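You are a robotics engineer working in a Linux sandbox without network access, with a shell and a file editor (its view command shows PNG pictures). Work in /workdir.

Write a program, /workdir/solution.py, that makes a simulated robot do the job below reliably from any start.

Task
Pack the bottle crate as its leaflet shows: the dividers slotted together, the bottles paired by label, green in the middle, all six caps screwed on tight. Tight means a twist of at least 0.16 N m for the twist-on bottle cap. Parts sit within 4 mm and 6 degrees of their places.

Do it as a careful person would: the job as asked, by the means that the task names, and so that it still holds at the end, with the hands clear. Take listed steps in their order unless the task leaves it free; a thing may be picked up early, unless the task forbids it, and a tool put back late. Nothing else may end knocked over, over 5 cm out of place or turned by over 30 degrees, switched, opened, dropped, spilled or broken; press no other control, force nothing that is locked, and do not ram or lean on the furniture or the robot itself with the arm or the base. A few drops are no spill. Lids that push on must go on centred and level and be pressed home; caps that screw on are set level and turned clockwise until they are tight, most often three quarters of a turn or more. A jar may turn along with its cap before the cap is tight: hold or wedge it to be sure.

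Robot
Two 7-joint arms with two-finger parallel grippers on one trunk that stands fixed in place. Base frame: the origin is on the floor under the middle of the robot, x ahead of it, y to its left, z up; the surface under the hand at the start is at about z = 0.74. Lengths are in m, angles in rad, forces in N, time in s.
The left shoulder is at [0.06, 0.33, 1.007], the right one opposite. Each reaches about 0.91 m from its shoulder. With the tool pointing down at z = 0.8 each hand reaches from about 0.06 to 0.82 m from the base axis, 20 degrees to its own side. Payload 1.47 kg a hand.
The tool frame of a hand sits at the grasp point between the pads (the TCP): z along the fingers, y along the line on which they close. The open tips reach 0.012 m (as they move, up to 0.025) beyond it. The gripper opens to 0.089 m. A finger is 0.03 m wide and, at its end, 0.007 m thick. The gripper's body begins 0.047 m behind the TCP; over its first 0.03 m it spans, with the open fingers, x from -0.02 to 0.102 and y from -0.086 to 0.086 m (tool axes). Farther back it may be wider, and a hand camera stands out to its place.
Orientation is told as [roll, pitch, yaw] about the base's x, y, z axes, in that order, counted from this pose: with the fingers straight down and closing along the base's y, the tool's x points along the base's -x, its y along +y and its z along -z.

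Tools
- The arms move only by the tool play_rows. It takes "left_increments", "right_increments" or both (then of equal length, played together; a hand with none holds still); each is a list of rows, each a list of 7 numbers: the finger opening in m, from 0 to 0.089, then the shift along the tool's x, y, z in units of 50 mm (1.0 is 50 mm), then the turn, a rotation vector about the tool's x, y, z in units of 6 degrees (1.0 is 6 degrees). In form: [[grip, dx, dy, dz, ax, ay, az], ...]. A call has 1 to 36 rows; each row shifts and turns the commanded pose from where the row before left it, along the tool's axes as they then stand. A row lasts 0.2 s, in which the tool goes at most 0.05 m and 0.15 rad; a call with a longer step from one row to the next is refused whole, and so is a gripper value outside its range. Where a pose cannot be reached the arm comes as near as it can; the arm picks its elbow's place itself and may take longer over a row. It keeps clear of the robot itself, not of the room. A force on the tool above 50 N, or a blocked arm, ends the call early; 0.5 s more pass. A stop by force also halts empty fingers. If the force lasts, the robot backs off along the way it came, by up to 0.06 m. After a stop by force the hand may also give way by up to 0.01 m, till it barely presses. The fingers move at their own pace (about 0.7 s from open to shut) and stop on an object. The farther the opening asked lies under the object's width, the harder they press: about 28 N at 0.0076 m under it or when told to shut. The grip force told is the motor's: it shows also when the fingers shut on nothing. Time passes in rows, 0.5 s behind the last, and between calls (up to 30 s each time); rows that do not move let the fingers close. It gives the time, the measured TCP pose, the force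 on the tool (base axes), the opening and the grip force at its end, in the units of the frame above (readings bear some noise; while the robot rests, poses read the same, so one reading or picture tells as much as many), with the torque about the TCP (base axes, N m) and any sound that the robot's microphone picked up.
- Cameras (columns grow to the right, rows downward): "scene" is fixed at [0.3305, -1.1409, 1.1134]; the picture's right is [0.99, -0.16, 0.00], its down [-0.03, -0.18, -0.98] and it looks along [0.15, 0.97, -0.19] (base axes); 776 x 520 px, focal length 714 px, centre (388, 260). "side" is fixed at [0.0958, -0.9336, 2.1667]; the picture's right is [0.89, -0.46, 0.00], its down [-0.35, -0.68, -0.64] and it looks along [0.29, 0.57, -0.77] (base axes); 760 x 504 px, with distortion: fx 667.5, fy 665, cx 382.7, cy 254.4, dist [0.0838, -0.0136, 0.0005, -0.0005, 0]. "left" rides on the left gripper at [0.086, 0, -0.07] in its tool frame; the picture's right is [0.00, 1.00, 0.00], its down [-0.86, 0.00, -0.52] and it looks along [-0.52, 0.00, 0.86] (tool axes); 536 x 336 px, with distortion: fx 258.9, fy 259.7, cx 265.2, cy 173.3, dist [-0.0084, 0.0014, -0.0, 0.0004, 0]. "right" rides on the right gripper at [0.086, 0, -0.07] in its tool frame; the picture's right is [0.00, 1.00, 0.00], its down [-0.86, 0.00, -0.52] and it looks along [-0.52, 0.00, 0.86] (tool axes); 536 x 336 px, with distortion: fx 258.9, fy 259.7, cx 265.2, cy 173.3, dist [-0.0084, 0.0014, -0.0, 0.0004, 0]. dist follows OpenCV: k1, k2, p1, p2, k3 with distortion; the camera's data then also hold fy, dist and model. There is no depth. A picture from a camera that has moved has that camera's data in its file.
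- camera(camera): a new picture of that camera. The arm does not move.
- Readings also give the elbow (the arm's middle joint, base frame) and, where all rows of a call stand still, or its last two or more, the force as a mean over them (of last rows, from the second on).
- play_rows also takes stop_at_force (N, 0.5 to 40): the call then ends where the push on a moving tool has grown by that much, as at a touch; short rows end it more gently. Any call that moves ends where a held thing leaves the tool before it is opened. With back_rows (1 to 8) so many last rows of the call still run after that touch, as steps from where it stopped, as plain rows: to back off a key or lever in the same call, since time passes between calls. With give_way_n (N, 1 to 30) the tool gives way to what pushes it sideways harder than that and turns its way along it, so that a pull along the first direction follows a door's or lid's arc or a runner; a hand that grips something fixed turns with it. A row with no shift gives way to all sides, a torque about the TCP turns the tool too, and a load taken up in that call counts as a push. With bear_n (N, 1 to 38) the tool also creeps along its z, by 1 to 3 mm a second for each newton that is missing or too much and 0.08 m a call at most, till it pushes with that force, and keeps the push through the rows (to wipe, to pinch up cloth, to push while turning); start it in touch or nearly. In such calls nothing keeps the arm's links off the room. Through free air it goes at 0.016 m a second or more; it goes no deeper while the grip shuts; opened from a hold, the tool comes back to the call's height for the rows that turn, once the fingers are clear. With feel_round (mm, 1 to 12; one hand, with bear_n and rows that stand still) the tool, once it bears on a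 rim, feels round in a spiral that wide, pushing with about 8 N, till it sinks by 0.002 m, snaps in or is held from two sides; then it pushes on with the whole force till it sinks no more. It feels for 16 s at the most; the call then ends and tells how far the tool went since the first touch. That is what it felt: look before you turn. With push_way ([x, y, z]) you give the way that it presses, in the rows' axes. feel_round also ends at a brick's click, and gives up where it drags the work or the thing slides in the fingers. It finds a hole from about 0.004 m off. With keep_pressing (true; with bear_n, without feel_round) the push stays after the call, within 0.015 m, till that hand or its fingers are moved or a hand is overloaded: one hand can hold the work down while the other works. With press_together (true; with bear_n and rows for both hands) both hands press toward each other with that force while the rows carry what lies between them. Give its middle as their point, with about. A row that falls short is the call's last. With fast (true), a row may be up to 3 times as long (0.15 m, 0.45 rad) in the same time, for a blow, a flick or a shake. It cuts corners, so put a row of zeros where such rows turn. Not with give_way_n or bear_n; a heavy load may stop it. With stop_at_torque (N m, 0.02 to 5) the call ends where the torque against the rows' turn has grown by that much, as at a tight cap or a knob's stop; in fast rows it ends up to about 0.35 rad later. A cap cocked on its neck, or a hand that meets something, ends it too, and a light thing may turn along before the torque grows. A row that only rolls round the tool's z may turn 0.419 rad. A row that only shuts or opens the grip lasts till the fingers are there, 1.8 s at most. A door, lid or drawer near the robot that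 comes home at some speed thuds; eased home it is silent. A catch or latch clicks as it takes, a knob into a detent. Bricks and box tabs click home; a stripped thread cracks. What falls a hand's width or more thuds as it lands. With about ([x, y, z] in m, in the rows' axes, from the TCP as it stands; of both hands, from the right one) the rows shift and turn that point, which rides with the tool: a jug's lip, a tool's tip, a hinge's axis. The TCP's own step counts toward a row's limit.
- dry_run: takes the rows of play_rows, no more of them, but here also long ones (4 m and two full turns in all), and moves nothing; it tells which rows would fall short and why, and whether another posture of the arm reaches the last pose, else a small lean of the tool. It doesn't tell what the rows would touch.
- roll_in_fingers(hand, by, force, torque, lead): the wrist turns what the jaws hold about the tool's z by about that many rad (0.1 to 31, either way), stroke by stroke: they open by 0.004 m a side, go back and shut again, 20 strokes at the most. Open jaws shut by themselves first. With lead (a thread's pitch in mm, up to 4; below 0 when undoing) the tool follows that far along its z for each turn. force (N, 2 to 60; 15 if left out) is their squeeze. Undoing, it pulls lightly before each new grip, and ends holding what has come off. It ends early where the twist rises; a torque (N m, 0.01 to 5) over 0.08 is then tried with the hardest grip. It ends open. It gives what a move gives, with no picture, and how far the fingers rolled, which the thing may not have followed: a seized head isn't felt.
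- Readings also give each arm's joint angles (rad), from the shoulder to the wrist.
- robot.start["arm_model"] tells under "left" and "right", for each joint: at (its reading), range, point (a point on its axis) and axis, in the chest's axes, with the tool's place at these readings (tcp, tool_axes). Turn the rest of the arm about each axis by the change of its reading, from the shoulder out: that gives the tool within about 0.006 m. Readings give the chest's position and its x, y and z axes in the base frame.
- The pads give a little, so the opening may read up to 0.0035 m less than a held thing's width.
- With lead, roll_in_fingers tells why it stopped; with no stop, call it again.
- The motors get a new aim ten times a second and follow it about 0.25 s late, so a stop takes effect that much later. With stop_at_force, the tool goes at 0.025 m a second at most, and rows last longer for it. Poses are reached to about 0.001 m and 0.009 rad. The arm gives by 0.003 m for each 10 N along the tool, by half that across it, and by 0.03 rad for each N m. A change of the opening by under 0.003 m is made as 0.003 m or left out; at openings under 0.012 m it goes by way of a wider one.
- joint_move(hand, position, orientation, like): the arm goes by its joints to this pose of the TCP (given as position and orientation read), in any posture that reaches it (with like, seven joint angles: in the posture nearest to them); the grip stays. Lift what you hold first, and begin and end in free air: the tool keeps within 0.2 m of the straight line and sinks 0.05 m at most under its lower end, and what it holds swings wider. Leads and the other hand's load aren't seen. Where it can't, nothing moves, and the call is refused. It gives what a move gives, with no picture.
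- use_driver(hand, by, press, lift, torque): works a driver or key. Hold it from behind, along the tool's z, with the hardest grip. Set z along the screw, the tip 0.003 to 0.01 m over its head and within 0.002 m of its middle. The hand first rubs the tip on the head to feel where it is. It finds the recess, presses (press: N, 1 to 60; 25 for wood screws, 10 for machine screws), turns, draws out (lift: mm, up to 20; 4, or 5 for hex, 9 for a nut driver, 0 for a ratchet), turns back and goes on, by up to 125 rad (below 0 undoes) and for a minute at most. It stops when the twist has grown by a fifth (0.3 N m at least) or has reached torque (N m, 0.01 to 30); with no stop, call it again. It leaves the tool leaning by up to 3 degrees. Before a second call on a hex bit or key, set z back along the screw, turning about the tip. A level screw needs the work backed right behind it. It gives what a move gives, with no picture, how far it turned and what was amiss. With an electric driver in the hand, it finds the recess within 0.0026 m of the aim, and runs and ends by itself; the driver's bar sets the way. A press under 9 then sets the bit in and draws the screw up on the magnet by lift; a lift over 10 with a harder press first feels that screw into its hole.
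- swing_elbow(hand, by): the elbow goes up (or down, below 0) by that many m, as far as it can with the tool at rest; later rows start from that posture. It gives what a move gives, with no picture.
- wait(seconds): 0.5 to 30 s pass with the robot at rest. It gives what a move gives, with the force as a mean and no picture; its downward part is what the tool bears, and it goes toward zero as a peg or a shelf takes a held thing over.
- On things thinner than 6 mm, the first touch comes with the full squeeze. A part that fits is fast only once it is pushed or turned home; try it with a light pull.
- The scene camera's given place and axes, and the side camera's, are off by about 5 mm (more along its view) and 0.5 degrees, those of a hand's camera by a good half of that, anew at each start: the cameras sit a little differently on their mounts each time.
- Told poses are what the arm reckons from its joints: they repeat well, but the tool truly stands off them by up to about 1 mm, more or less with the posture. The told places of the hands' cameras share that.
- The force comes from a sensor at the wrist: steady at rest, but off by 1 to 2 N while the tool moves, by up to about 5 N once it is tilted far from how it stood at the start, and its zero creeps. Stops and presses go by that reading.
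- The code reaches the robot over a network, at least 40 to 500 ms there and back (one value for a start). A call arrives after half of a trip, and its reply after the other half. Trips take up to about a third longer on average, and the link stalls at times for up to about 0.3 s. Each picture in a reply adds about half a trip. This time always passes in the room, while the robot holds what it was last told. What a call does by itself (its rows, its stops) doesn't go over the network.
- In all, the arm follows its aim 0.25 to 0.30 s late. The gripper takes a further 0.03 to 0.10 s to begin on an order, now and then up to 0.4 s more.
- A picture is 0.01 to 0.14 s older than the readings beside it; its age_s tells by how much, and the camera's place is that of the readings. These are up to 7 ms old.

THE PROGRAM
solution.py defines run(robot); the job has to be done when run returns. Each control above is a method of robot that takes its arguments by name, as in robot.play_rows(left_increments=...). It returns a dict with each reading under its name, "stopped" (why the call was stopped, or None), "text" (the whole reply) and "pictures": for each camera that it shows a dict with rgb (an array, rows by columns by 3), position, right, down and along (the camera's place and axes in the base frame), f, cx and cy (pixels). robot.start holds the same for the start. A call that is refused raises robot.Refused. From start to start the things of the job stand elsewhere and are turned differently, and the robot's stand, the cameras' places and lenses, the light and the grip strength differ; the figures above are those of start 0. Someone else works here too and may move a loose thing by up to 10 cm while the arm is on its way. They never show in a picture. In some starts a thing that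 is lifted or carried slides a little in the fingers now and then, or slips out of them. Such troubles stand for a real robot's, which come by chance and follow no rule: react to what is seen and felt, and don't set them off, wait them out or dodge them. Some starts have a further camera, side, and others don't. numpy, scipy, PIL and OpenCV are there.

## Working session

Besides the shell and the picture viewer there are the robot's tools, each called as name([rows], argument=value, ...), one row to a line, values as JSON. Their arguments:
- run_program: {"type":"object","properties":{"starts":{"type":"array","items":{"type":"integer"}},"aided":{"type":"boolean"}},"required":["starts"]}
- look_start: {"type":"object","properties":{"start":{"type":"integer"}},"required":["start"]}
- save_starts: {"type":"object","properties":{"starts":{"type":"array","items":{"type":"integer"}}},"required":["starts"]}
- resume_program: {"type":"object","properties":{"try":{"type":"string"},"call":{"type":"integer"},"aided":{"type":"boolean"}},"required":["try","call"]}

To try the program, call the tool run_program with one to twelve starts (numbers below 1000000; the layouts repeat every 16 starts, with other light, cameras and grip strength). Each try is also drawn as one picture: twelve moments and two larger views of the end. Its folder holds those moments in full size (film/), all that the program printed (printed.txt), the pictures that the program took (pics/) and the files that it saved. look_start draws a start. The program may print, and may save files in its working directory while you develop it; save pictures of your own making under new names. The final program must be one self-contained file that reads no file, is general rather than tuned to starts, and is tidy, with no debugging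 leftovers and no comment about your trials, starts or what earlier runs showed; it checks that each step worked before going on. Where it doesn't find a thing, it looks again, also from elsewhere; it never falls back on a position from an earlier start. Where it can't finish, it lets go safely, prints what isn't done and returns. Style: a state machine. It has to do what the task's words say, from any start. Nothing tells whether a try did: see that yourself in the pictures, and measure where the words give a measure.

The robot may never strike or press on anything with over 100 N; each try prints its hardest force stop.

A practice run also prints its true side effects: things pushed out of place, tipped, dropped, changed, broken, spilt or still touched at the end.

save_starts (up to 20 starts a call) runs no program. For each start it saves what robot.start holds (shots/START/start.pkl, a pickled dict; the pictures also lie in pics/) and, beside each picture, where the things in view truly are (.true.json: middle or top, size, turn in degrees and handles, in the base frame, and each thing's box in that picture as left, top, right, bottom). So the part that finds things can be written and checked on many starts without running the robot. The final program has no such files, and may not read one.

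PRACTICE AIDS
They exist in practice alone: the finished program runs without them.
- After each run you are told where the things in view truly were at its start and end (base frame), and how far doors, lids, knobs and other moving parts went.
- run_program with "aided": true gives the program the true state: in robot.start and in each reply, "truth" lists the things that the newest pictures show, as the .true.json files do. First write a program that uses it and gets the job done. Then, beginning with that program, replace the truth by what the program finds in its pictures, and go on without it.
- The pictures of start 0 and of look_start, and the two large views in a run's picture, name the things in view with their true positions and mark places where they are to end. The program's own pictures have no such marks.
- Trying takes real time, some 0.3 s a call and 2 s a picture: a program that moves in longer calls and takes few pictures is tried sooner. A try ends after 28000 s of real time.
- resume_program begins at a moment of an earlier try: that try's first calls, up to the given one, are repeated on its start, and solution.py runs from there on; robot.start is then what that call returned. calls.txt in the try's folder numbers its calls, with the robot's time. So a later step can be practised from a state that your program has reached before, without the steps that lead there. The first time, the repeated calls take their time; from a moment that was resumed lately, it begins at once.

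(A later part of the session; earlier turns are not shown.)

View /workdir/pics/m.png

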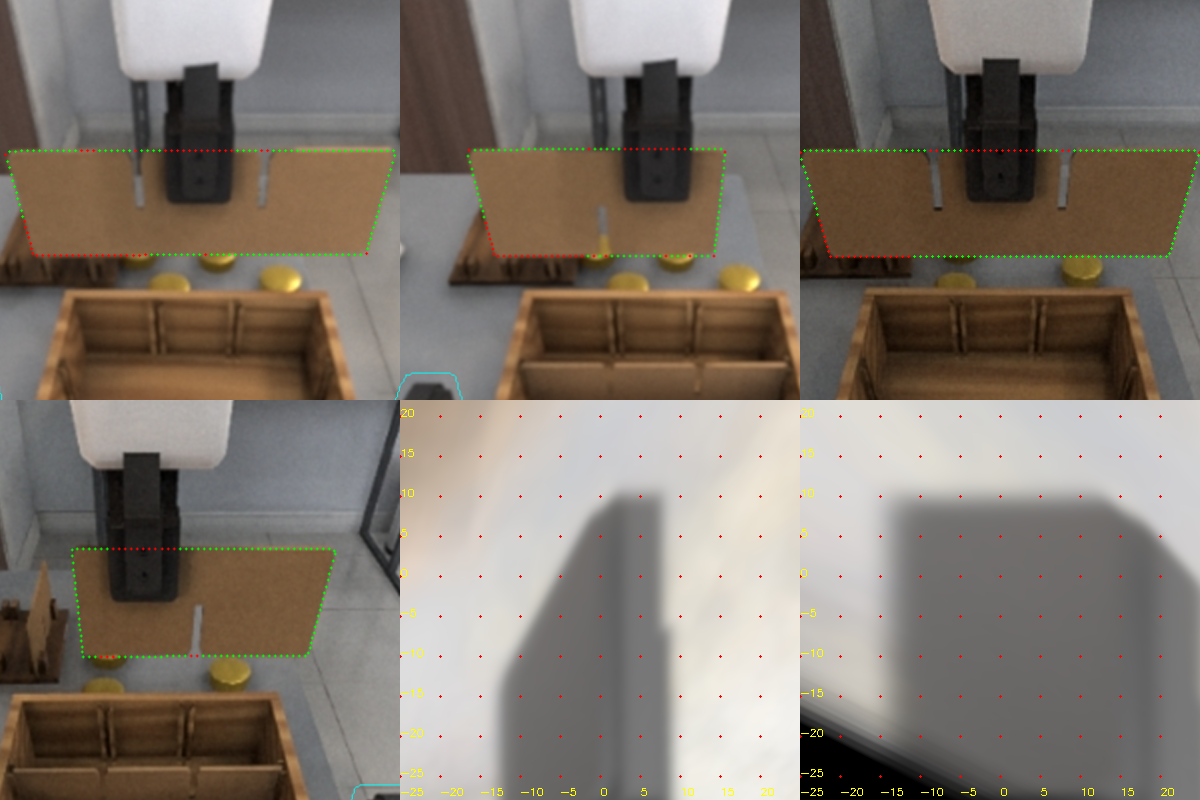

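```bash
cd /workdir && ls -la && cat build.sh
```

```text
total 224
drwxr-xr-x  6 agent agent  4096 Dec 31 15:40 .
drwxr-xr-x 22 root  root   4096 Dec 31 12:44 ..
-rw-r--r--  1 agent agent  2577 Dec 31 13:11 base.py
-rwxr-xr-x  1 agent agent   279 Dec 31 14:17 build.sh
-rw-r--r--  1 agent agent   965 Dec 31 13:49 capt.py
-rw-r--r--  1 agent agent  1914 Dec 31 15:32 cstat.py
-rw-r--r--  1 agent agent   470 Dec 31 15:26 data.py
-rw-r--r--  1 agent agent  1910 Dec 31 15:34 ev.py
-rw-r--r--  1 agent agent   843 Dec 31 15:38 ev_cal.py
-rw-r--r--  1 agent agent  2688 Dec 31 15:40 ev_dim.py
-rw-r--r--  1 agent agent  4133 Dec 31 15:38 ev_fit.py
-rw-r--r--  1 agent agent  1197 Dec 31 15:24 iktest.py
-rw-r--r--  1 agent agent   446 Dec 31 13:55 kin.py
-rw-r--r--  1 agent agent  1366 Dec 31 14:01 meas.py
-rw-r--r--  1 agent agent   658 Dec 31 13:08 mont.py
-rw-r--r--  1 agent agent  1391 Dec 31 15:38 mounts.pkl
-rw-r--r--  1 agent agent   678 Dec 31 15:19 moved.py
-rw-r--r--  1 agent agent 13980 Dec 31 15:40 p_core.py
-rw-r--r--  1 agent agent  2469 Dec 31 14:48 p_dev.py
-rw-r--r--  1 agent agent 28078 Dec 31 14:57 p_job.py
-rw-r--r--  1 agent agent  3023 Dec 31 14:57 p_truth.py
-rw-r--r--  1 agent agent 18337 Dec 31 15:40 p_vision.py
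drwxr-xr-x  2 agent agent  4096 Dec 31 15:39 pics
-rw-r--r--  1 agent agent  1240 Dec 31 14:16 plan_test.py
-rw-r--r--  1 agent agent   812 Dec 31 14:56 relyaw.py
drwxr-xr-x 19 agent agent  4096 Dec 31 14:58 runs
drwxr-xr-x 18 agent agent  4096 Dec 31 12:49 shots
-rw-r--r--  1 agent agent 47117 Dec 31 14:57 solution.py
drwxr-xr-x  3 agent agent  4096 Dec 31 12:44 start0
-rw-r--r--  1 agent agent   340 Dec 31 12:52 util.py
#!/bin/bash
# build.sh truth|dev|final
case $1 in
truth) cat p_core.py p_truth.py p_job.py p_dev.py $2 > solution.py;;
dev) cat p_core.py p_vision.py p_job.py p_dev.py $2 > solution.py;;
final) cat p_core.py p_vision.py p_job.py > solution.py;;
esac
python3 -c "import solution"
```

```bash
cd /workdir && cat p_core.py
```

```text
"""Pack a bottle crate as its leaflet shows: dividers, red, green and blue pair, caps.

The empty crate is set lengthwise where both hands reach every cell.  The right hand fits
the dividers and the caps, the left hand the bottles.  Each cap is tightened from above
while the other hand holds its bottle from the side.  All places come from the hand cameras.
"""
from collections import Counter
from dataclasses import dataclass, field
from enum import Enum, IntEnum, auto

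import cv2
import numpy as np
from scipy.spatial.transform import Rotation

# Sizes of the things, in m.
TABLE = 0.74
CRATE_HALF = np.array([0.101, 0.0695])
WALL = 0.008
FLOOR = TABLE + WALL
RIM = TABLE + 0.075
CELL = 0.063
DIVIDERS = {"long divider": 0.184, "short divider": 0.121}
DIVIDER_H, DIVIDER_T = 0.062, 0.003
RACK_HALF = np.array([0.057, 0.058])
RACK_PITCH = 0.042
RACK_SLOTS = {1: "long divider", 0: "short divider", -1: "short divider"}
BOTTLE_R, NECK_R, MOUTH_R, LIP = 0.027, 0.0165, 0.0154, 0.0025
LABEL_H = (0.016, 0.091)
BOTTLE_H, NECK_H, BODY_H = 0.148, 0.123, 0.094
CAP_R, CAP_H = 0.02, 0.016
CAP_BASE = FLOOR + 0.1355

# The leaflet's plan, in the crate's frame and in the leaflet's order.
SEATS = [(0.0, 0.0, 0.0), (CELL / 2, 0.0, np.pi / 2), (-CELL / 2, 0.0, np.pi / 2)]
LABELS = {1: "red", 0: "green", -1: "blue"}
CELLS = [(column, row) for column in LABELS for row in (-1, 1)]

# The robot.
OPEN = 0.089
WRIST_REACH, WRIST_BACK, WRIST_ASIDE = 0.638, 0.247, 0.076
YAW_RANGE = (0.3, 5.95)
TRAVEL_Z = 0.95
TOOL_DOWN = np.diag([-1.0, 1.0, -1.0])
TIGHT_TWIST = 0.26


class Trouble(Exception):
    """A step did not work as it should."""


# ------------------------------------------------------------------ geometry

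def heading(angle):
    return np.array([np.cos(angle), np.sin(angle)])


def wrap(angle, period=2 * np.pi):
    return (angle + period / 2) % period - period / 2


def dist(a, b):
    return float(np.hypot(a[0] - b[0], a[1] - b[1]))


def placed(place, points):
    """Base coordinates of points (2D or 3D) given in the frame of place = (x, y, yaw)."""
    out = np.array(points, float)
    c, s = heading(place[2])
    out[..., :2] = out[..., :2] @ np.array([[c, s], [-s, c]]) + place[:2]
    return out


def within(place, points):
    """The reverse of placed."""
    out = np.array(points, float)
    c, s = heading(place[2])
    out[..., :2] = (out[..., :2] - place[:2]) @ np.array([[c, -s], [s, c]])
    return out


def raised(pose, height):
    return np.add(pose, [0, 0, height, 0, 0])


def lattice(*axes):
    return np.stack(np.meshgrid(*axes, indexing="ij"), -1).reshape(-1, len(axes))


def tool_axes(yaw, pitch, roll=0.0):
    return Rotation.from_euler("xyz", [roll, pitch, yaw]).as_matrix() @ TOOL_DOWN


def block(place, half, top):
    """A solid that stands on the table: x, y, yaw, half sizes, corner radius, top."""
    return (*place, *half, 0.0, top)


def post(xy, radius, top):
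    return (xy[0], xy[1], 0.0, 0.0, 0.0, radius, top)


def gaps(points, solids):
    """Distance from each point to the nearest solid; below 0 inside one."""
    out = np.full(points.shape[:-1], 1.0)
    for *place, half_x, half_y, radius, top in solids:
        over = np.abs(within(place, points[..., :2])) - [half_x, half_y]
        flat = np.linalg.norm(np.maximum(over, 0), axis=-1) + np.minimum(over.max(-1), 0) - radius
        out = np.minimum(out, np.maximum(flat, points[..., 2] - top))
    return out


def finger_parts(opening):
    """One finger and its links, in the tool's frame, as convex pieces."""
    tip = 0.025 - 0.013 * (max(opening, 0) / OPEN) ** 2.5
    levels = [lattice([-0.016, 0, 0.016], [opening / 2, opening / 2 + thick], [tip - back])
              for back, thick in ((0, 0.008), (0.017, 0.008), (0.034, 0.009), (0.042, 0.02), (0.07, 0.042))]
    return [np.vstack(pair) for pair in zip(levels, levels[1:])]


def hand_points(pose, opening):
    """Points on the fingers, their links, the gripper's body and its cameras."""
    parts = [lattice([-0.038, 0, 0.038], np.linspace(-0.052, 0.052, 5), [-0.075, -0.11, -0.15]),
             lattice([0.065, 0.085, 0.105], [-0.022, 0, 0.022], [-0.05, -0.09]),
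             lattice([-0.072, -0.05], [-0.022, 0, 0.022], [-0.1, -0.14])]
    parts += [side * piece for piece in finger_parts(opening) for side in ([1, 1, 1], [1, -1, 1])]
    return np.vstack(parts) @ tool_axes(*pose[3:]).T + pose[:3]


# ------------------------------------------------------------------ what is known

class Stage(IntEnum):
    EMPTY = 0
    BOTTLE = 1
    CAPPED = 2
    TIGHT = 3


@dataclass(eq=False)
class Thing:
    """A cap, or a bottle named by its label's colour, that stands on the table."""
    kind: str
    xy: np.ndarray

    def solid(self):
        radius, height = (CAP_R, CAP_H) if self.kind == "cap" else (BOTTLE_R, BOTTLE_H)
        return post(self.xy, radius, TABLE + height)


@dataclass
class World:
    """Where things stand and how far the job has come.  A place is (x, y, yaw)."""
    crate: np.ndarray = None
    rack: np.ndarray = None
    racked: list = field(default_factory=lambda: list(RACK_SLOTS))
    fitted: int = 0
    loose: list = field(default_factory=list)
    stage: dict = field(default_factory=lambda: dict.fromkeys(CELLS, Stage.EMPTY))

    def middle(self, cell, crate=None):
        return placed(self.crate if crate is None else crate, [cell[0] * CELL, cell[1] * CELL / 2])

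    def seat(self, index):
        return np.array([*placed(self.crate, SEATS[index][:2]), self.crate[2] + SEATS[index][2]])

    def slot(self, slot):
        return np.array([*placed(self.rack, [slot * RACK_PITCH, 0]), self.rack[2] + np.pi / 2])

    def cells(self, *stages):
        return [cell for cell in CELLS if self.stage[cell] in stages]

    def crate_solids(self):
        solids = [block(self.crate, CRATE_HALF, RIM)]
        for cell in self.cells(Stage.BOTTLE, Stage.CAPPED, Stage.TIGHT):
            solids += [post(self.middle(cell), BOTTLE_R, FLOOR + (BODY_H + NECK_H) / 2),
                       post(self.middle(cell), CAP_R, CAP_BASE + CAP_H)]
        return solids

    def rack_solids(self):
        return [block(self.rack, RACK_HALF, FLOOR + 0.018)] + [
            block(self.slot(slot), (DIVIDERS[RACK_SLOTS[slot]] / 2, DIVIDER_T), FLOOR + DIVIDER_H)
            for slot in self.racked]

    def solids(self, but=None):
        return self.crate_solids() + self.rack_solids() + [t.solid() for t in self.loose if t is not but]


# ------------------------------------------------------------------ arms

class Arm:
    """One arm.  A pose is (x, y, z, yaw, pitch); yaw counts on past a half turn."""

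    def __init__(self, robot, name):
        self.robot, self.name = robot, name
        self.side = 1 if name == "left" else -1
        self.reply = robot.start
        self.shoulder = np.add(robot.start["chest position"], [0.06, 0.33 * self.side, 0])
        self.rest = np.array([0.4, 0.42 * self.side, 1.08, 0.75 * np.pi * self.side, 0])
        self.opening = OPEN
        self.aim = self.frame()
        self.pose = np.array([*self.aim[0], 0, 0])

    def reading(self, key):
        return np.array(self.reply[f"{self.name}_{key}"], float)

    def frame(self):
        """The measured place and axes of the tool."""
        roll, pitch, yaw = self.reading("orientation")
        return self.reading("position"), tool_axes(yaw, pitch, roll)

    def bearing(self, xy):
        return np.arctan2(xy[1] - self.shoulder[1], xy[0] - self.shoulder[0])

    def yaw_range(self, xy):
        return np.sort(self.bearing(xy) + self.side * np.array(YAW_RANGE))

    def yaws(self, xy, yaw, period=2 * np.pi):
        """Those of yaw + k * period that the wrist allows over xy, the nearest first."""
        low, high = self.yaw_range(xy)
        allowed = np.arange(low + (yaw - low) % period, high, period)
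        return sorted(allowed, key=lambda a: abs(a - self.pose[3]))

    def spare(self, pose):
        """How much farther the arm could stretch at this pose."""
        axis = tool_axes(*pose[3:])[:, 2]
        offset = np.asarray(pose[:3]) - WRIST_BACK * axis - self.shoulder
        along = offset @ axis
        return WRIST_REACH - np.hypot(along, np.linalg.norm(offset - along * axis) - WRIST_ASIDE)

    def in_reach(self, pose):
        """The pose, drawn toward the shoulder as far as needed."""
        pose = np.array(pose, float)
        for _ in range(4):
            pose[:2] += min(self.spare(pose), 0) * heading(self.bearing(pose))
        return pose

    def rate(self, pose, opening, solids):
        """How good a pose is: below 0 out of reach or in a thing, higher with more room and less turning."""
        room = gaps(hand_points(pose, opening), solids).min()
        if self.spare(pose) < 0 or room < 0:
            return min(self.spare(pose), room)
        return 1 + min(room, 0.02) - 0.001 * abs(pose[3] - self.pose[3])

    def play(self, rows, **options):
        rows = [[float(v) for v in (self.opening, *row)] for row in rows]
        for first in range(0, len(rows), 36):
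            self.reply = self.robot.play_rows(**{f"{self.name}_increments": rows[first:first + 36]}, **options)
            if self.reply["stopped"]:
                break
        return self.reply["stopped"]

    def adopt(self):
        """Take the measured pose for the commanded one."""
        self.aim = self.frame()
        place, axes = self.aim
        yaw = self.pose[3] + wrap(np.arctan2(-axes[0, 1], axes[1, 1]) - self.pose[3])
        pitch = np.arctan2(-axes[:2, 2] @ heading(yaw), -axes[2, 2])
        self.pose = np.array([*place, yaw, pitch])

    def error(self):
        place, axes = self.frame()
        return np.linalg.norm(place - self.aim[0]), Rotation.from_matrix(axes.T @ self.aim[1]).magnitude()

    def move(self, *poses, step=0.04, touch=None):
        """Go through the poses.  With touch (N), stop at a contact and tell whether there was one."""
        rows = []
        for goal in map(self.in_reach, poses):
            start, change = self.pose, goal - self.pose
            only_rolls = np.abs(np.delete(change, 3)).max() < 1e-9 and np.allclose(self.aim[1], tool_axes(*start[3:]))
            count = max(np.linalg.norm(change[:3]) / step, np.hypot(*change[3:]) / (0.4 if only_rolls else 0.13), 1)
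            for pose in np.linspace(start, goal, int(np.ceil(count)) + 1)[1:]:
                place, axes = self.in_reach(pose)[:3], tool_axes(*pose[3:])
                turn = Rotation.from_matrix(self.aim[1].T @ axes).as_rotvec()
                rows.append([*((place - self.aim[0]) @ self.aim[1] / 0.05), *(turn / np.radians(6))])
                self.aim = place, axes
            self.pose = goal
        stopped = self.play(rows, **({"stop_at_force": touch} if touch else {}))
        shift, turn = self.error()
        if touch and stopped and "as was asked" in stopped:
            way = change[:3] / max(np.linalg.norm(change[:3]), 1e-9)
            self.pose[:3] += way * (way @ (self.frame()[0] - self.pose[:3]))
            self.aim = self.pose[:3].copy(), self.aim[1]
            return True
        if stopped or shift > 0.008 or turn > 0.06:
            self.adopt()
            raise Trouble(stopped or f"the {self.name} hand fell short by {shift:.3f} m and {turn:.2f} rad")
        return False

    def at(self, xy=None, z=None, yaw=None, pitch=None):
        """The commanded pose with some of its parts replaced."""
        new = [*((None, None) if xy is None else xy[:2]), z, yaw, pitch]
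        return np.array([old if value is None else value for old, value in zip(self.pose, new)])

    def travel(self, pose, height=TRAVEL_Z, step=0.04):
        """Go up, across at the given height or above it, and down."""
        over = np.array(pose, float)
        over[2] = max(over[2], height)
        way = [self.at(z=height)] if self.pose[2] < height - 0.002 else []
        self.move(*way, over, *([pose] if over[2] > pose[2] else []), step=step)

    def settle(self, pose):
        """Go to a nearby pose in free air and take out what error remains."""
        self.move(pose, step=0.02)
        for _ in range(2):
            shift, turn = self.error()
            if shift < 0.0009 and turn < 0.008:
                break
            self.aim = self.frame()
            self.move(pose)

    def roll(self, angle, step, **options):
        """Turn clockwise about the tool's axis; tell why it stopped early, if it did."""
        count = int(np.ceil(angle / step))
        yaw = self.pose[3]
        stopped = self.play([[0, 0, 0, 0, 0, angle / count / np.radians(6)]] * count, **options)
        self.pose[3] = yaw - angle / 2
        self.adopt()
        return stopped

    def jaws(self, opening):
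        self.opening = opening
        if self.play([[0] * 6]):
            self.adopt()
        return float(self.reading("grip_width"))

    def holds(self, width, slack=0.003):
        return abs(self.reading("grip_width") - width) < slack and self.reading("grasp_force") > 5

    def twist(self):
        """The torque on the resting tool about the vertical."""
        if self.play([[0] * 6] * 3):
            self.adopt()
        return self.reading("torque")[2]

    def home(self):
        """Go to the resting pose by the joints, with the elbow up."""
        like = [-self.side * self.bearing(self.rest), -0.6, 0.0, 2.3, 0.0, 1.4, -0.9]
        self.reply = self.robot.joint_move(hand=self.name, position=self.rest[:3].tolist(), like=like,
                                           orientation=[0.0, 0.0, float(self.rest[3])])
        self.pose = self.rest.copy()
        self.aim = self.rest[:3].copy(), tool_axes(*self.rest[3:])
        if self.reply["stopped"]:
            self.adopt()
            raise Trouble(self.reply["stopped"])

    def park(self):
        """Get out of the other hand's way."""
        if np.linalg.norm(self.pose[:3] - self.rest[:3]) > 0.01:
            self.travel([*self.rest[:3], np.clip(self.pose[3], *self.yaw_range(self.rest)), 0])
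```

```bash
cd /workdir && cat p_vision.py
```

```text
# ------------------------------------------------------------------ pictures

# Middle hue, half width of the hue (degrees) and least saturation.
COLOURS = {"wood": (27, 11, 0.27), "gold": (47, 10, 0.42), "red": (2, 14, 0.35),
           "green": (135, 35, 0.28), "blue": (222, 22, 0.36), "vivid": (0, 200, 0.27)}


class View:
    """A picture of a hand camera, balanced on its greys."""

    def __init__(self, picture, frame, opening, mount):
        self.picture, self.frame = picture, frame
        rgb = cv2.GaussianBlur(np.asarray(picture["rgb"], np.float32), (0, 0), 0.9)
        some = rgb[::4, ::4].reshape(-1, 3)
        greys = some[(some.max(1) > 30) & (some.max(1) < 235) & (some.min(1) > 0.75 * some.max(1))]
        cast = np.median(greys / greys.mean(1, keepdims=True), 0) if len(greys) > 100 else 1
        self.rgb = rgb / cast * np.float32(110 / max(rgb.mean(), 1))
        self.masks = {}
        self.remount(mount)
        self.blind = np.zeros(rgb.shape[:2], np.float32)
        fingers = [side * finger for finger in finger_parts(opening) for side in ([1, 1, 1], [1, -1, 1])]
        self.blind = self.cover([finger @ frame[1].T + frame[0] for finger in fingers])

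    def remount(self, mount):
        """Apply a correction of the camera's place and turn, given in the tool's axes."""
        picture, tool = self.picture, self.frame[1]
        self.place = picture["position"] + tool @ mount[:3]
        self.axes = Rotation.from_rotvec(tool @ mount[3:]).as_matrix() @ np.transpose(
            [picture["right"], picture["down"], picture["along"]])

    def project(self, points):
        picture = self.picture
        seen_from = (points - self.place) @ self.axes
        x, y = np.moveaxis(np.clip(seen_from[..., :2] / np.maximum(seen_from[..., 2:], 0.01), -3, 3), -1, 0)
        k1, k2, p1, p2 = picture["dist"][:4] if picture.get("dist") is not None else (0, 0, 0, 0)
        r2 = np.minimum(x * x + y * y, 2)
        gain = 1 + k1 * r2 + k2 * r2 ** 2
        x, y = x * gain + 2 * p1 * x * y + p2 * (r2 + 2 * x * x), y * gain + 2 * p2 * x * y + p1 * (r2 + 2 * y * y)
        return np.stack([x * picture["f"] + picture["cx"], y * picture.get("fy", picture["f"]) + picture["cy"]], -1)

    def mask(self, colour):
        """From 0 to 1, how well each pixel has the colour."""
        if colour not in self.masks:
            hue, saturation, value = cv2.split(cv2.cvtColor(self.rgb, cv2.COLOR_RGB2HSV))
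            middle, half, least = COLOURS[colour]
            self.masks[colour] = (np.clip((half - np.abs(wrap(hue - middle, 360))) / 6 + 0.5, 0, 1)
                                  * np.clip((saturation * value / (value + 5) - least) / 0.16 + 0.5, 0, 1))
        return self.masks[colour]

    def cover(self, parts):
        """1 on and around the fingers and these convex parts, else 0."""
        image = self.blind.copy()
        for part in parts:
            hull = cv2.convexHull(np.int32(np.round(self.project(part))))
            cv2.fillConvexPoly(image, hull, 1)
            cv2.polylines(image, [hull], True, 1, 5)
        return image


def sample(image, pixels, outside=0.0):
    return cv2.remap(image, np.float32(pixels), None, cv2.INTER_LINEAR, borderValue=outside)


class Eyes:
    def __init__(self, robot):
        self.robot = robot
        self.mounts = {}

    def view(self, arm):
        picture = self.robot.camera(camera=arm.name)["pictures"][arm.name]
        return View(picture, arm.frame(), float(arm.reading("grip_width")), self.mounts.get(arm.name, np.zeros(6)))


def seen(found, what):
    if found is None:
        raise Trouble(f"{what} is not seen")
    return found


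# ------------------------------------------------------------------ shapes and their outlines

@dataclass
class Shape:
    """Convex parts of one colour, in a frame at the middle of the thing's base."""
    parts: list
    colour: str
    mouth: bool = False
    label: bool = False


def box(half, low, high, x=0.0):
    return lattice([x - half[0], x + half[0]], [-half[1], half[1]], [low, high])


def circle(radius, height, count=40):
    return np.c_[radius * heading(np.arange(count) * 2 * np.pi / count).T, np.full(count, height)]


CRATE = Shape([box(CRATE_HALF, 0, RIM - TABLE)], "wood")
CAP = Shape([np.vstack([circle(CAP_R, 0), circle(CAP_R, CAP_H - 0.0012), circle(CAP_R - 0.0012, CAP_H)])], "gold")
MOUTH = Shape([], "vivid", mouth=True)
BOTTLE_PARTS = [np.vstack([circle(BOTTLE_R, 0), circle(BOTTLE_R, BODY_H), circle(NECK_R, NECK_H)]),
                np.vstack([circle(NECK_R, NECK_H), circle(NECK_R, BOTTLE_H)])]


def shape_of(kind):
    if kind == "cap":
        return CAP
    if kind in DIVIDERS:
        return Shape([box((DIVIDERS[kind] / 2, DIVIDER_T / 2), 0, DIVIDER_H)], "wood")
    return Shape([np.vstack([circle(BOTTLE_R, h) for h in LABEL_H])], kind, mouth=True, label=True)


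def rack_shape(racked):
    dividers = [box((DIVIDER_T / 2, DIVIDERS[RACK_SLOTS[slot]] / 2), WALL, WALL + DIVIDER_H, slot * RACK_PITCH)
                for slot in racked]
    return Shape([box(RACK_HALF, 0, WALL), *dividers], "wood")


def standing(base):
    """Maps a shape's points to the base frame, for a place (x, y) or (x, y, yaw) at this height."""
    return lambda place, points: placed(np.append(place, 0), points) + [0, 0, base]


def in_hand(frame):
    """Maps a shape's points to the base frame, for a hold."""
    return lambda hold, points: (points - [hold[0], 0, hold[1]]) @ tool_axes(0, hold[2]) @ frame[1].T + frame[0]


def scenery(world, but=None):
    """The convex parts of all that is known to stand about, except "crate", "rack" or a loose thing."""
    things = [(t.xy, TABLE, CAP.parts if t.kind == "cap" else BOTTLE_PARTS) for t in world.loose if t is not but]
    if but != "rack" and world.rack is not None:
        things.append((world.rack, TABLE, rack_shape(world.racked).parts))
    if but != "crate" and world.crate is not None:
        things.append((world.crate, TABLE, CRATE.parts))
    things += [(world.middle(cell), FLOOR, BOTTLE_PARTS) for cell in CELLS if world.stage[cell] >= Stage.BOTTLE]
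    things += [(world.middle(cell), CAP_BASE, CAP.parts) for cell in CELLS if world.stage[cell] >= Stage.CAPPED]
    return [standing(base)(place, part) for place, base, parts in things for part in parts]


def across(tangents):
    normals = tangents[:, ::-1] * [1, -1]
    return normals / np.maximum(np.linalg.norm(normals, axis=1, keepdims=True), 1e-9)


def outline(view, shape, put):
    """Points on the lines that a shape shows, their outward normals in the picture, and which are on a mouth."""
    groups = []
    pixels = [np.float32(view.project(put(part))) for part in shape.parts]
    corners = [cv2.convexHull(p, returnPoints=False)[:, 0] for p in pixels]
    for index, (part, p, first) in enumerate(zip(shape.parts, pixels, corners)):
        second = np.roll(first, -1)
        ends = np.r_[0, np.cumsum(np.linalg.norm(p[second] - p[first], axis=1))]
        along = np.interp(np.arange(1, ends[-1] - 1e-3, 3), ends, np.arange(len(ends)))
        side, share = along.astype(int), (along % 1)[:, None]
        points = part[first[side]] * (1 - share) + part[second[side]] * share
        normals = across(p[second[side]] - p[first[side]]) * np.sign(cv2.contourArea(p[first], True))
        beyond = view.project(put(points)) + 3 * normals
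        free = np.ones(len(points), bool)
        for other in set(range(len(pixels))) - {index}:
            hull = pixels[other][corners[other]]
            free &= np.array([cv2.pointPolygonTest(hull, tuple(b), False) < 0 for b in beyond], bool)
        if shape.label:
            eye = view.place - put(np.zeros(3))
            free &= points[:, 2] < LABEL_H[1] - 0.001
            free &= dist(eye, (0, 0)) > 0.045
        groups.append((points[free], normals[free], False))
    for wanted, radius, height, is_mouth in ((shape.label, BOTTLE_R, LABEL_H[1], False), (shape.mouth, MOUTH_R, BOTTLE_H, True)):
        if wanted:
            points = circle(radius, height, 72)
            there = put(points)
            p = view.project(there)
            normals = across(np.roll(p, -1, 0) - np.roll(p, 1, 0))
            facing = np.sum((there - there.mean(0)) * (view.place - there), 1) / radius
            shown = is_mouth | (facing > 0.08 * np.linalg.norm(view.place - there, axis=1))
            groups.append((points[shown], normals[shown], is_mouth))
    return (np.vstack([g[0] for g in groups]), np.vstack([g[1] for g in groups]),
            np.concatenate([np.full(len(g[0]), g[2]) for g in groups]))


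def evidence(view, shape, put, hidden, reach):
    """For the visible points of an outline: how much each half pixel along the normal looks like that line."""
    points, normals, on_mouth = outline(view, shape, put)
    pixels = view.project(put(points))
    if len(points):
        shown = sample(hidden, pixels[:, None] + [[-4], [4]] * normals[:, None], 1.0).max(1) < 0.5
        points, normals, on_mouth, pixels = points[shown], normals[shown], on_mouth[shown], pixels[shown]
    if not len(points):
        return points, normals, np.zeros((0, 4 * reach + 1))
    line = pixels[:, None] + np.arange(-2 * reach - 11, 2 * reach + 12)[:, None] / 2 * normals[:, None]
    rgb, inside = sample(view.rgb, line), sample(view.mask(shape.colour), line)
    known = sample(hidden, line, 1.0) < 0.5

    def shifted(values, by):
        return values[:, 11 + by:values.shape[1] - 11 + by]

    step = np.linalg.norm(shifted(rgb, 1) - shifted(rgb, -1), axis=2)
    step *= np.clip(2 * (np.maximum(shifted(inside, -4), shifted(inside, -7)) - shifted(inside, 7)), 0, 1)
    pale = rgb[..., 2] + 0.5 * (rgb[..., 1] - rgb[..., 0])
    lip = min(LIP * view.picture["f"] / np.linalg.norm(put(points[-1]) - view.place), 7)
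    pale = cv2.blur(pale, (int(lip / 2) * 2 + 1, 1))
    rises = [shifted(pale, 0) - shifted(pale, side * int(lip + 3.5)) for side in (-1, 1)]
    ridge = np.maximum(sum(rises) / 2, 0) * np.clip(np.minimum(*rises) / 4 + 0.5, 0, 1)
    return points, normals, np.where(on_mouth[:, None], ridge, step) * (shifted(known, 4) & shifted(known, -4))


def slopes(function, values):
    """The derivatives of an array-valued function by each of its arguments, along a new last axis."""
    base = function(values)
    return np.stack([(function(values + 1e-5 * unit) - base) / 1e-5 for unit in np.eye(len(values))], -1)


def measure(views, shape, put, values, hidden, reach):
    """The evidence of all views, and how many pixels each point moves along its normal with each value."""
    strengths, moves = [], []
    for view, covered in zip(views, hidden):
        points, normals, strength = evidence(view, shape, lambda p: put(values, p), covered, reach)
        strengths.append(strength)
        moves.append(slopes(lambda v: np.sum(view.project(put(v, points)) * normals, 1), values))
    return np.vstack(strengths), np.vstack(moves)


def peaks(strength):
    """Offset in pixels, and weight, of the best line near the middle of each profile."""
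    offsets = (np.arange(strength.shape[1]) - strength.shape[1] // 2) / 2
    left, middle, right = strength[:, :-2], strength[:, 1:-1], strength[:, 2:]
    merit = middle * (middle >= left) * (middle > right) / (1 + (offsets[1:-1] / 2) ** 2)
    pick = np.arange(len(strength)), merit.argmax(1)
    bend = np.maximum(2 * middle[pick] - left[pick] - right[pick], 1e-6)
    fine = np.clip((right[pick] - left[pick]) / bend / 4, -0.25, 0.25)
    return offsets[1:-1][pick[1]] + fine, (merit[pick] > 0) * middle[pick] ** 2 / (middle[pick] ** 2 + 9)


def solve(moves, offsets, weights, lag, spread, tolerance):
    """One robust least-squares step, drawn back toward the first guess (lag away, known to spread)."""
    prior, change = np.diag(1 / np.square(spread)), np.zeros(len(lag))
    for _ in range(4):
        kept = weights / (1 + ((offsets - moves @ change) / tolerance) ** 2) ** 2
        normal = moves.T @ (kept[:, None] * moves) + prior
        change = np.linalg.solve(normal, moves.T @ (kept * offsets) - prior @ lag)
    return change, np.sqrt(np.diag(np.linalg.inv(normal)))


@dataclass
class Fit:
    values: np.ndarray
    support: float
    doubt: np.ndarray

    def trusted(self, support, doubt=0.001):
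        return self.values if self.support > support and self.doubt[:2].max() < doubt else None


def fit(views, shape, put, guess, spread, others=()):
    """Find the values near the guess for which the shape's outline lies on the lines in the views."""
    hidden = [view.cover(others) for view in views]
    values, spread = np.array(guess, float), np.array(spread)
    moves = measure(views, shape, put, values, hidden, 1)[1]
    if len(moves) < 15:
        return Fit(values, 0.0, spread)
    widths = np.percentile(np.abs(moves), 90, axis=0) * spread
    reach = int(min(np.linalg.norm(widths), 60)) + 2
    strength, moves = measure(views, shape, put, values, hidden, reach)
    crests = (strength >= cv2.dilate(strength, np.ones((1, 5)))) * strength / (strength + 5)
    votes = cv2.GaussianBlur(np.pad(crests, ((0, 0), (8, 8))), (15, 1), 2.2)
    tries = lattice(*(np.linspace(-s, s, 2 * int(min(w / 1.5, 14)) + 3) for s, w in zip(spread, widths)))
    rows = np.arange(0, len(moves), 1 + len(moves) // 300)
    columns = np.clip(np.float32(2 * tries) @ np.float32(moves[rows].T) + 2 * reach + 8.5, 0, votes.shape[1] - 1)
    score = votes[rows, columns.astype(np.int32)].sum(1)
    values += tries[np.argmax(score * (1 - 0.03 * np.sum((tries / spread) ** 2, 1)))]
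    for tolerance in (3, 2, 1.5, 1.5):
        strength, moves = measure(views, shape, put, values, hidden, 3)
        offsets, weights = peaks(strength)
        change, doubt = solve(moves, offsets, weights, values - guess, spread / 2, tolerance)
        values += change
    return Fit(values, np.sum((weights > 0.5) & (np.abs(offsets - moves @ change) < 1.2)) / (len(moves) + 5), doubt)


# ------------------------------------------------------------------ finding things

def candidates(views, colour, solids, heights, yaws, count, others=()):
    """Rough places of a thing: its cross-sections are matched against maps of its colour at their heights."""
    step = 0.004
    axes = np.arange(0.16, 1.12, step), np.arange(-0.64, 0.76, step)
    ground = lattice(*axes).reshape(len(axes[0]), len(axes[1]), 2)
    total, watchers = np.zeros((2, len(heights), *ground.shape[:2]), np.float32)
    for view in views:
        shown = 1 - view.cover(others)
        for layer, z in enumerate(heights):
            pixels = view.project(np.dstack([ground, np.full(ground.shape[:2], z)]))
            total[layer] += sample(view.mask(colour) * shown, pixels)
            watchers[layer] += sample(shown, pixels)
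    maps = total / (watchers + 0.3)
    half = int((max(np.hypot(s[0], s[1]) + np.hypot(s[3], s[4]) + s[5] for s in solids) + 0.024) / step)
    patch = lattice(*[np.arange(-half, half + 1) * step] * 2, [0]).reshape(2 * half + 1, -1, 3)
    scores = np.zeros((len(yaws), *ground.shape[:2]))
    for score, yaw in zip(scores, yaws):
        for plan, z in zip(maps, heights):
            gap = gaps(within((0, 0, yaw), patch), [solid for solid in solids if solid[-1] > z])
            inner, outer = gap <= 0, (gap > 0.008) & (gap < 0.024)
            score += cv2.filter2D(plan, -1, np.float32(inner / inner.sum() - outer / outer.sum()))
    best, found = scores.max(0), []
    for _ in range(count):
        at = np.unravel_index(best.argmax(), best.shape)
        if best[at] < 0.04 * len(heights):
            break
        found.append(np.array([*ground[at], yaws[scores[:, at[0], at[1]].argmax()]]))
        best[np.linalg.norm(ground - ground[at], axis=2) < 0.03] = 0
    return found


def fit_crate(views, world, spread=(0.012, 0.012, 0.07), load=()):
    return fit(views, CRATE, standing(TABLE), world.crate, spread, scenery(world, "crate") + list(load))


def fit_rack(views, world, spread=(0.015, 0.015, 0.12)):
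    return fit(views, rack_shape(world.racked), standing(TABLE), world.rack, spread, scenery(world, "rack"))


def fit_thing(views, world, thing, spread=0.014):
    others = scenery(world, thing) if thing.kind == "cap" else ()
    return fit(views, shape_of(thing.kind), standing(TABLE), thing.xy, (spread, spread), others)


def fit_top(views, world, cell, load=()):
    """The mouth, or the cap, of the bottle in a cell."""
    shape, base = (CAP, CAP_BASE) if world.stage[cell] >= Stage.CAPPED else (MOUTH, FLOOR)
    return fit(views, shape, standing(base), world.middle(cell), (0.008, 0.008), load)


def fit_hold(view, frame, kind, hold):
    return fit([view], shape_of(kind), in_hand(frame), hold, (0.007, 0.007, 0.1))


def fit_mount(views, world):
    """The correction of a camera's mount that makes all its views of the crate agree."""
    others, put, matches = scenery(world, "crate"), standing(TABLE), []

    def floating(values, points):
        return standing(TABLE + values[3])(values[:3], points)

    for view in views:
        own = fit([view], CRATE, floating, [*world.crate, 0], (0.014, 0.014, 0.05, 0.006), others)
        if own.support > 0.6:
            points, normals, strength = evidence(view, CRATE, lambda p: floating(own.values, p), view.cover(others), 3)
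            offsets, weights = peaks(strength)
            lines = np.sum(view.project(floating(own.values, points)) * normals, 1) + offsets
            matches.append((view, points, normals, lines, weights))
    if len(matches) < len(views) - 2:
        return None

    def misses(values):
        """Values: the crate's place, the mount, and by how many pixels outlines look too large."""
        for view in views:
            view.remount(values[3:9])
        return np.concatenate([np.sum(view.project(put(values[:3], points)) * normals, 1) + values[9] - lines
                               for view, points, normals, lines, _ in matches])

    guess = np.r_[world.crate, np.zeros(7)]
    spread = np.r_[0.01, 0.01, 0.1, [0.003] * 3, [0.005] * 3, 0.5]
    values, weights = guess.copy(), np.concatenate([match[-1] for match in matches])
    for tolerance in (30, 3, 1.5, 1):
        values += solve(slopes(misses, values), -misses(values), weights, values - guess, spread, tolerance)[0]
    return values if np.average(np.abs(misses(values)) < 1.2, weights=weights) > 0.75 else None
```

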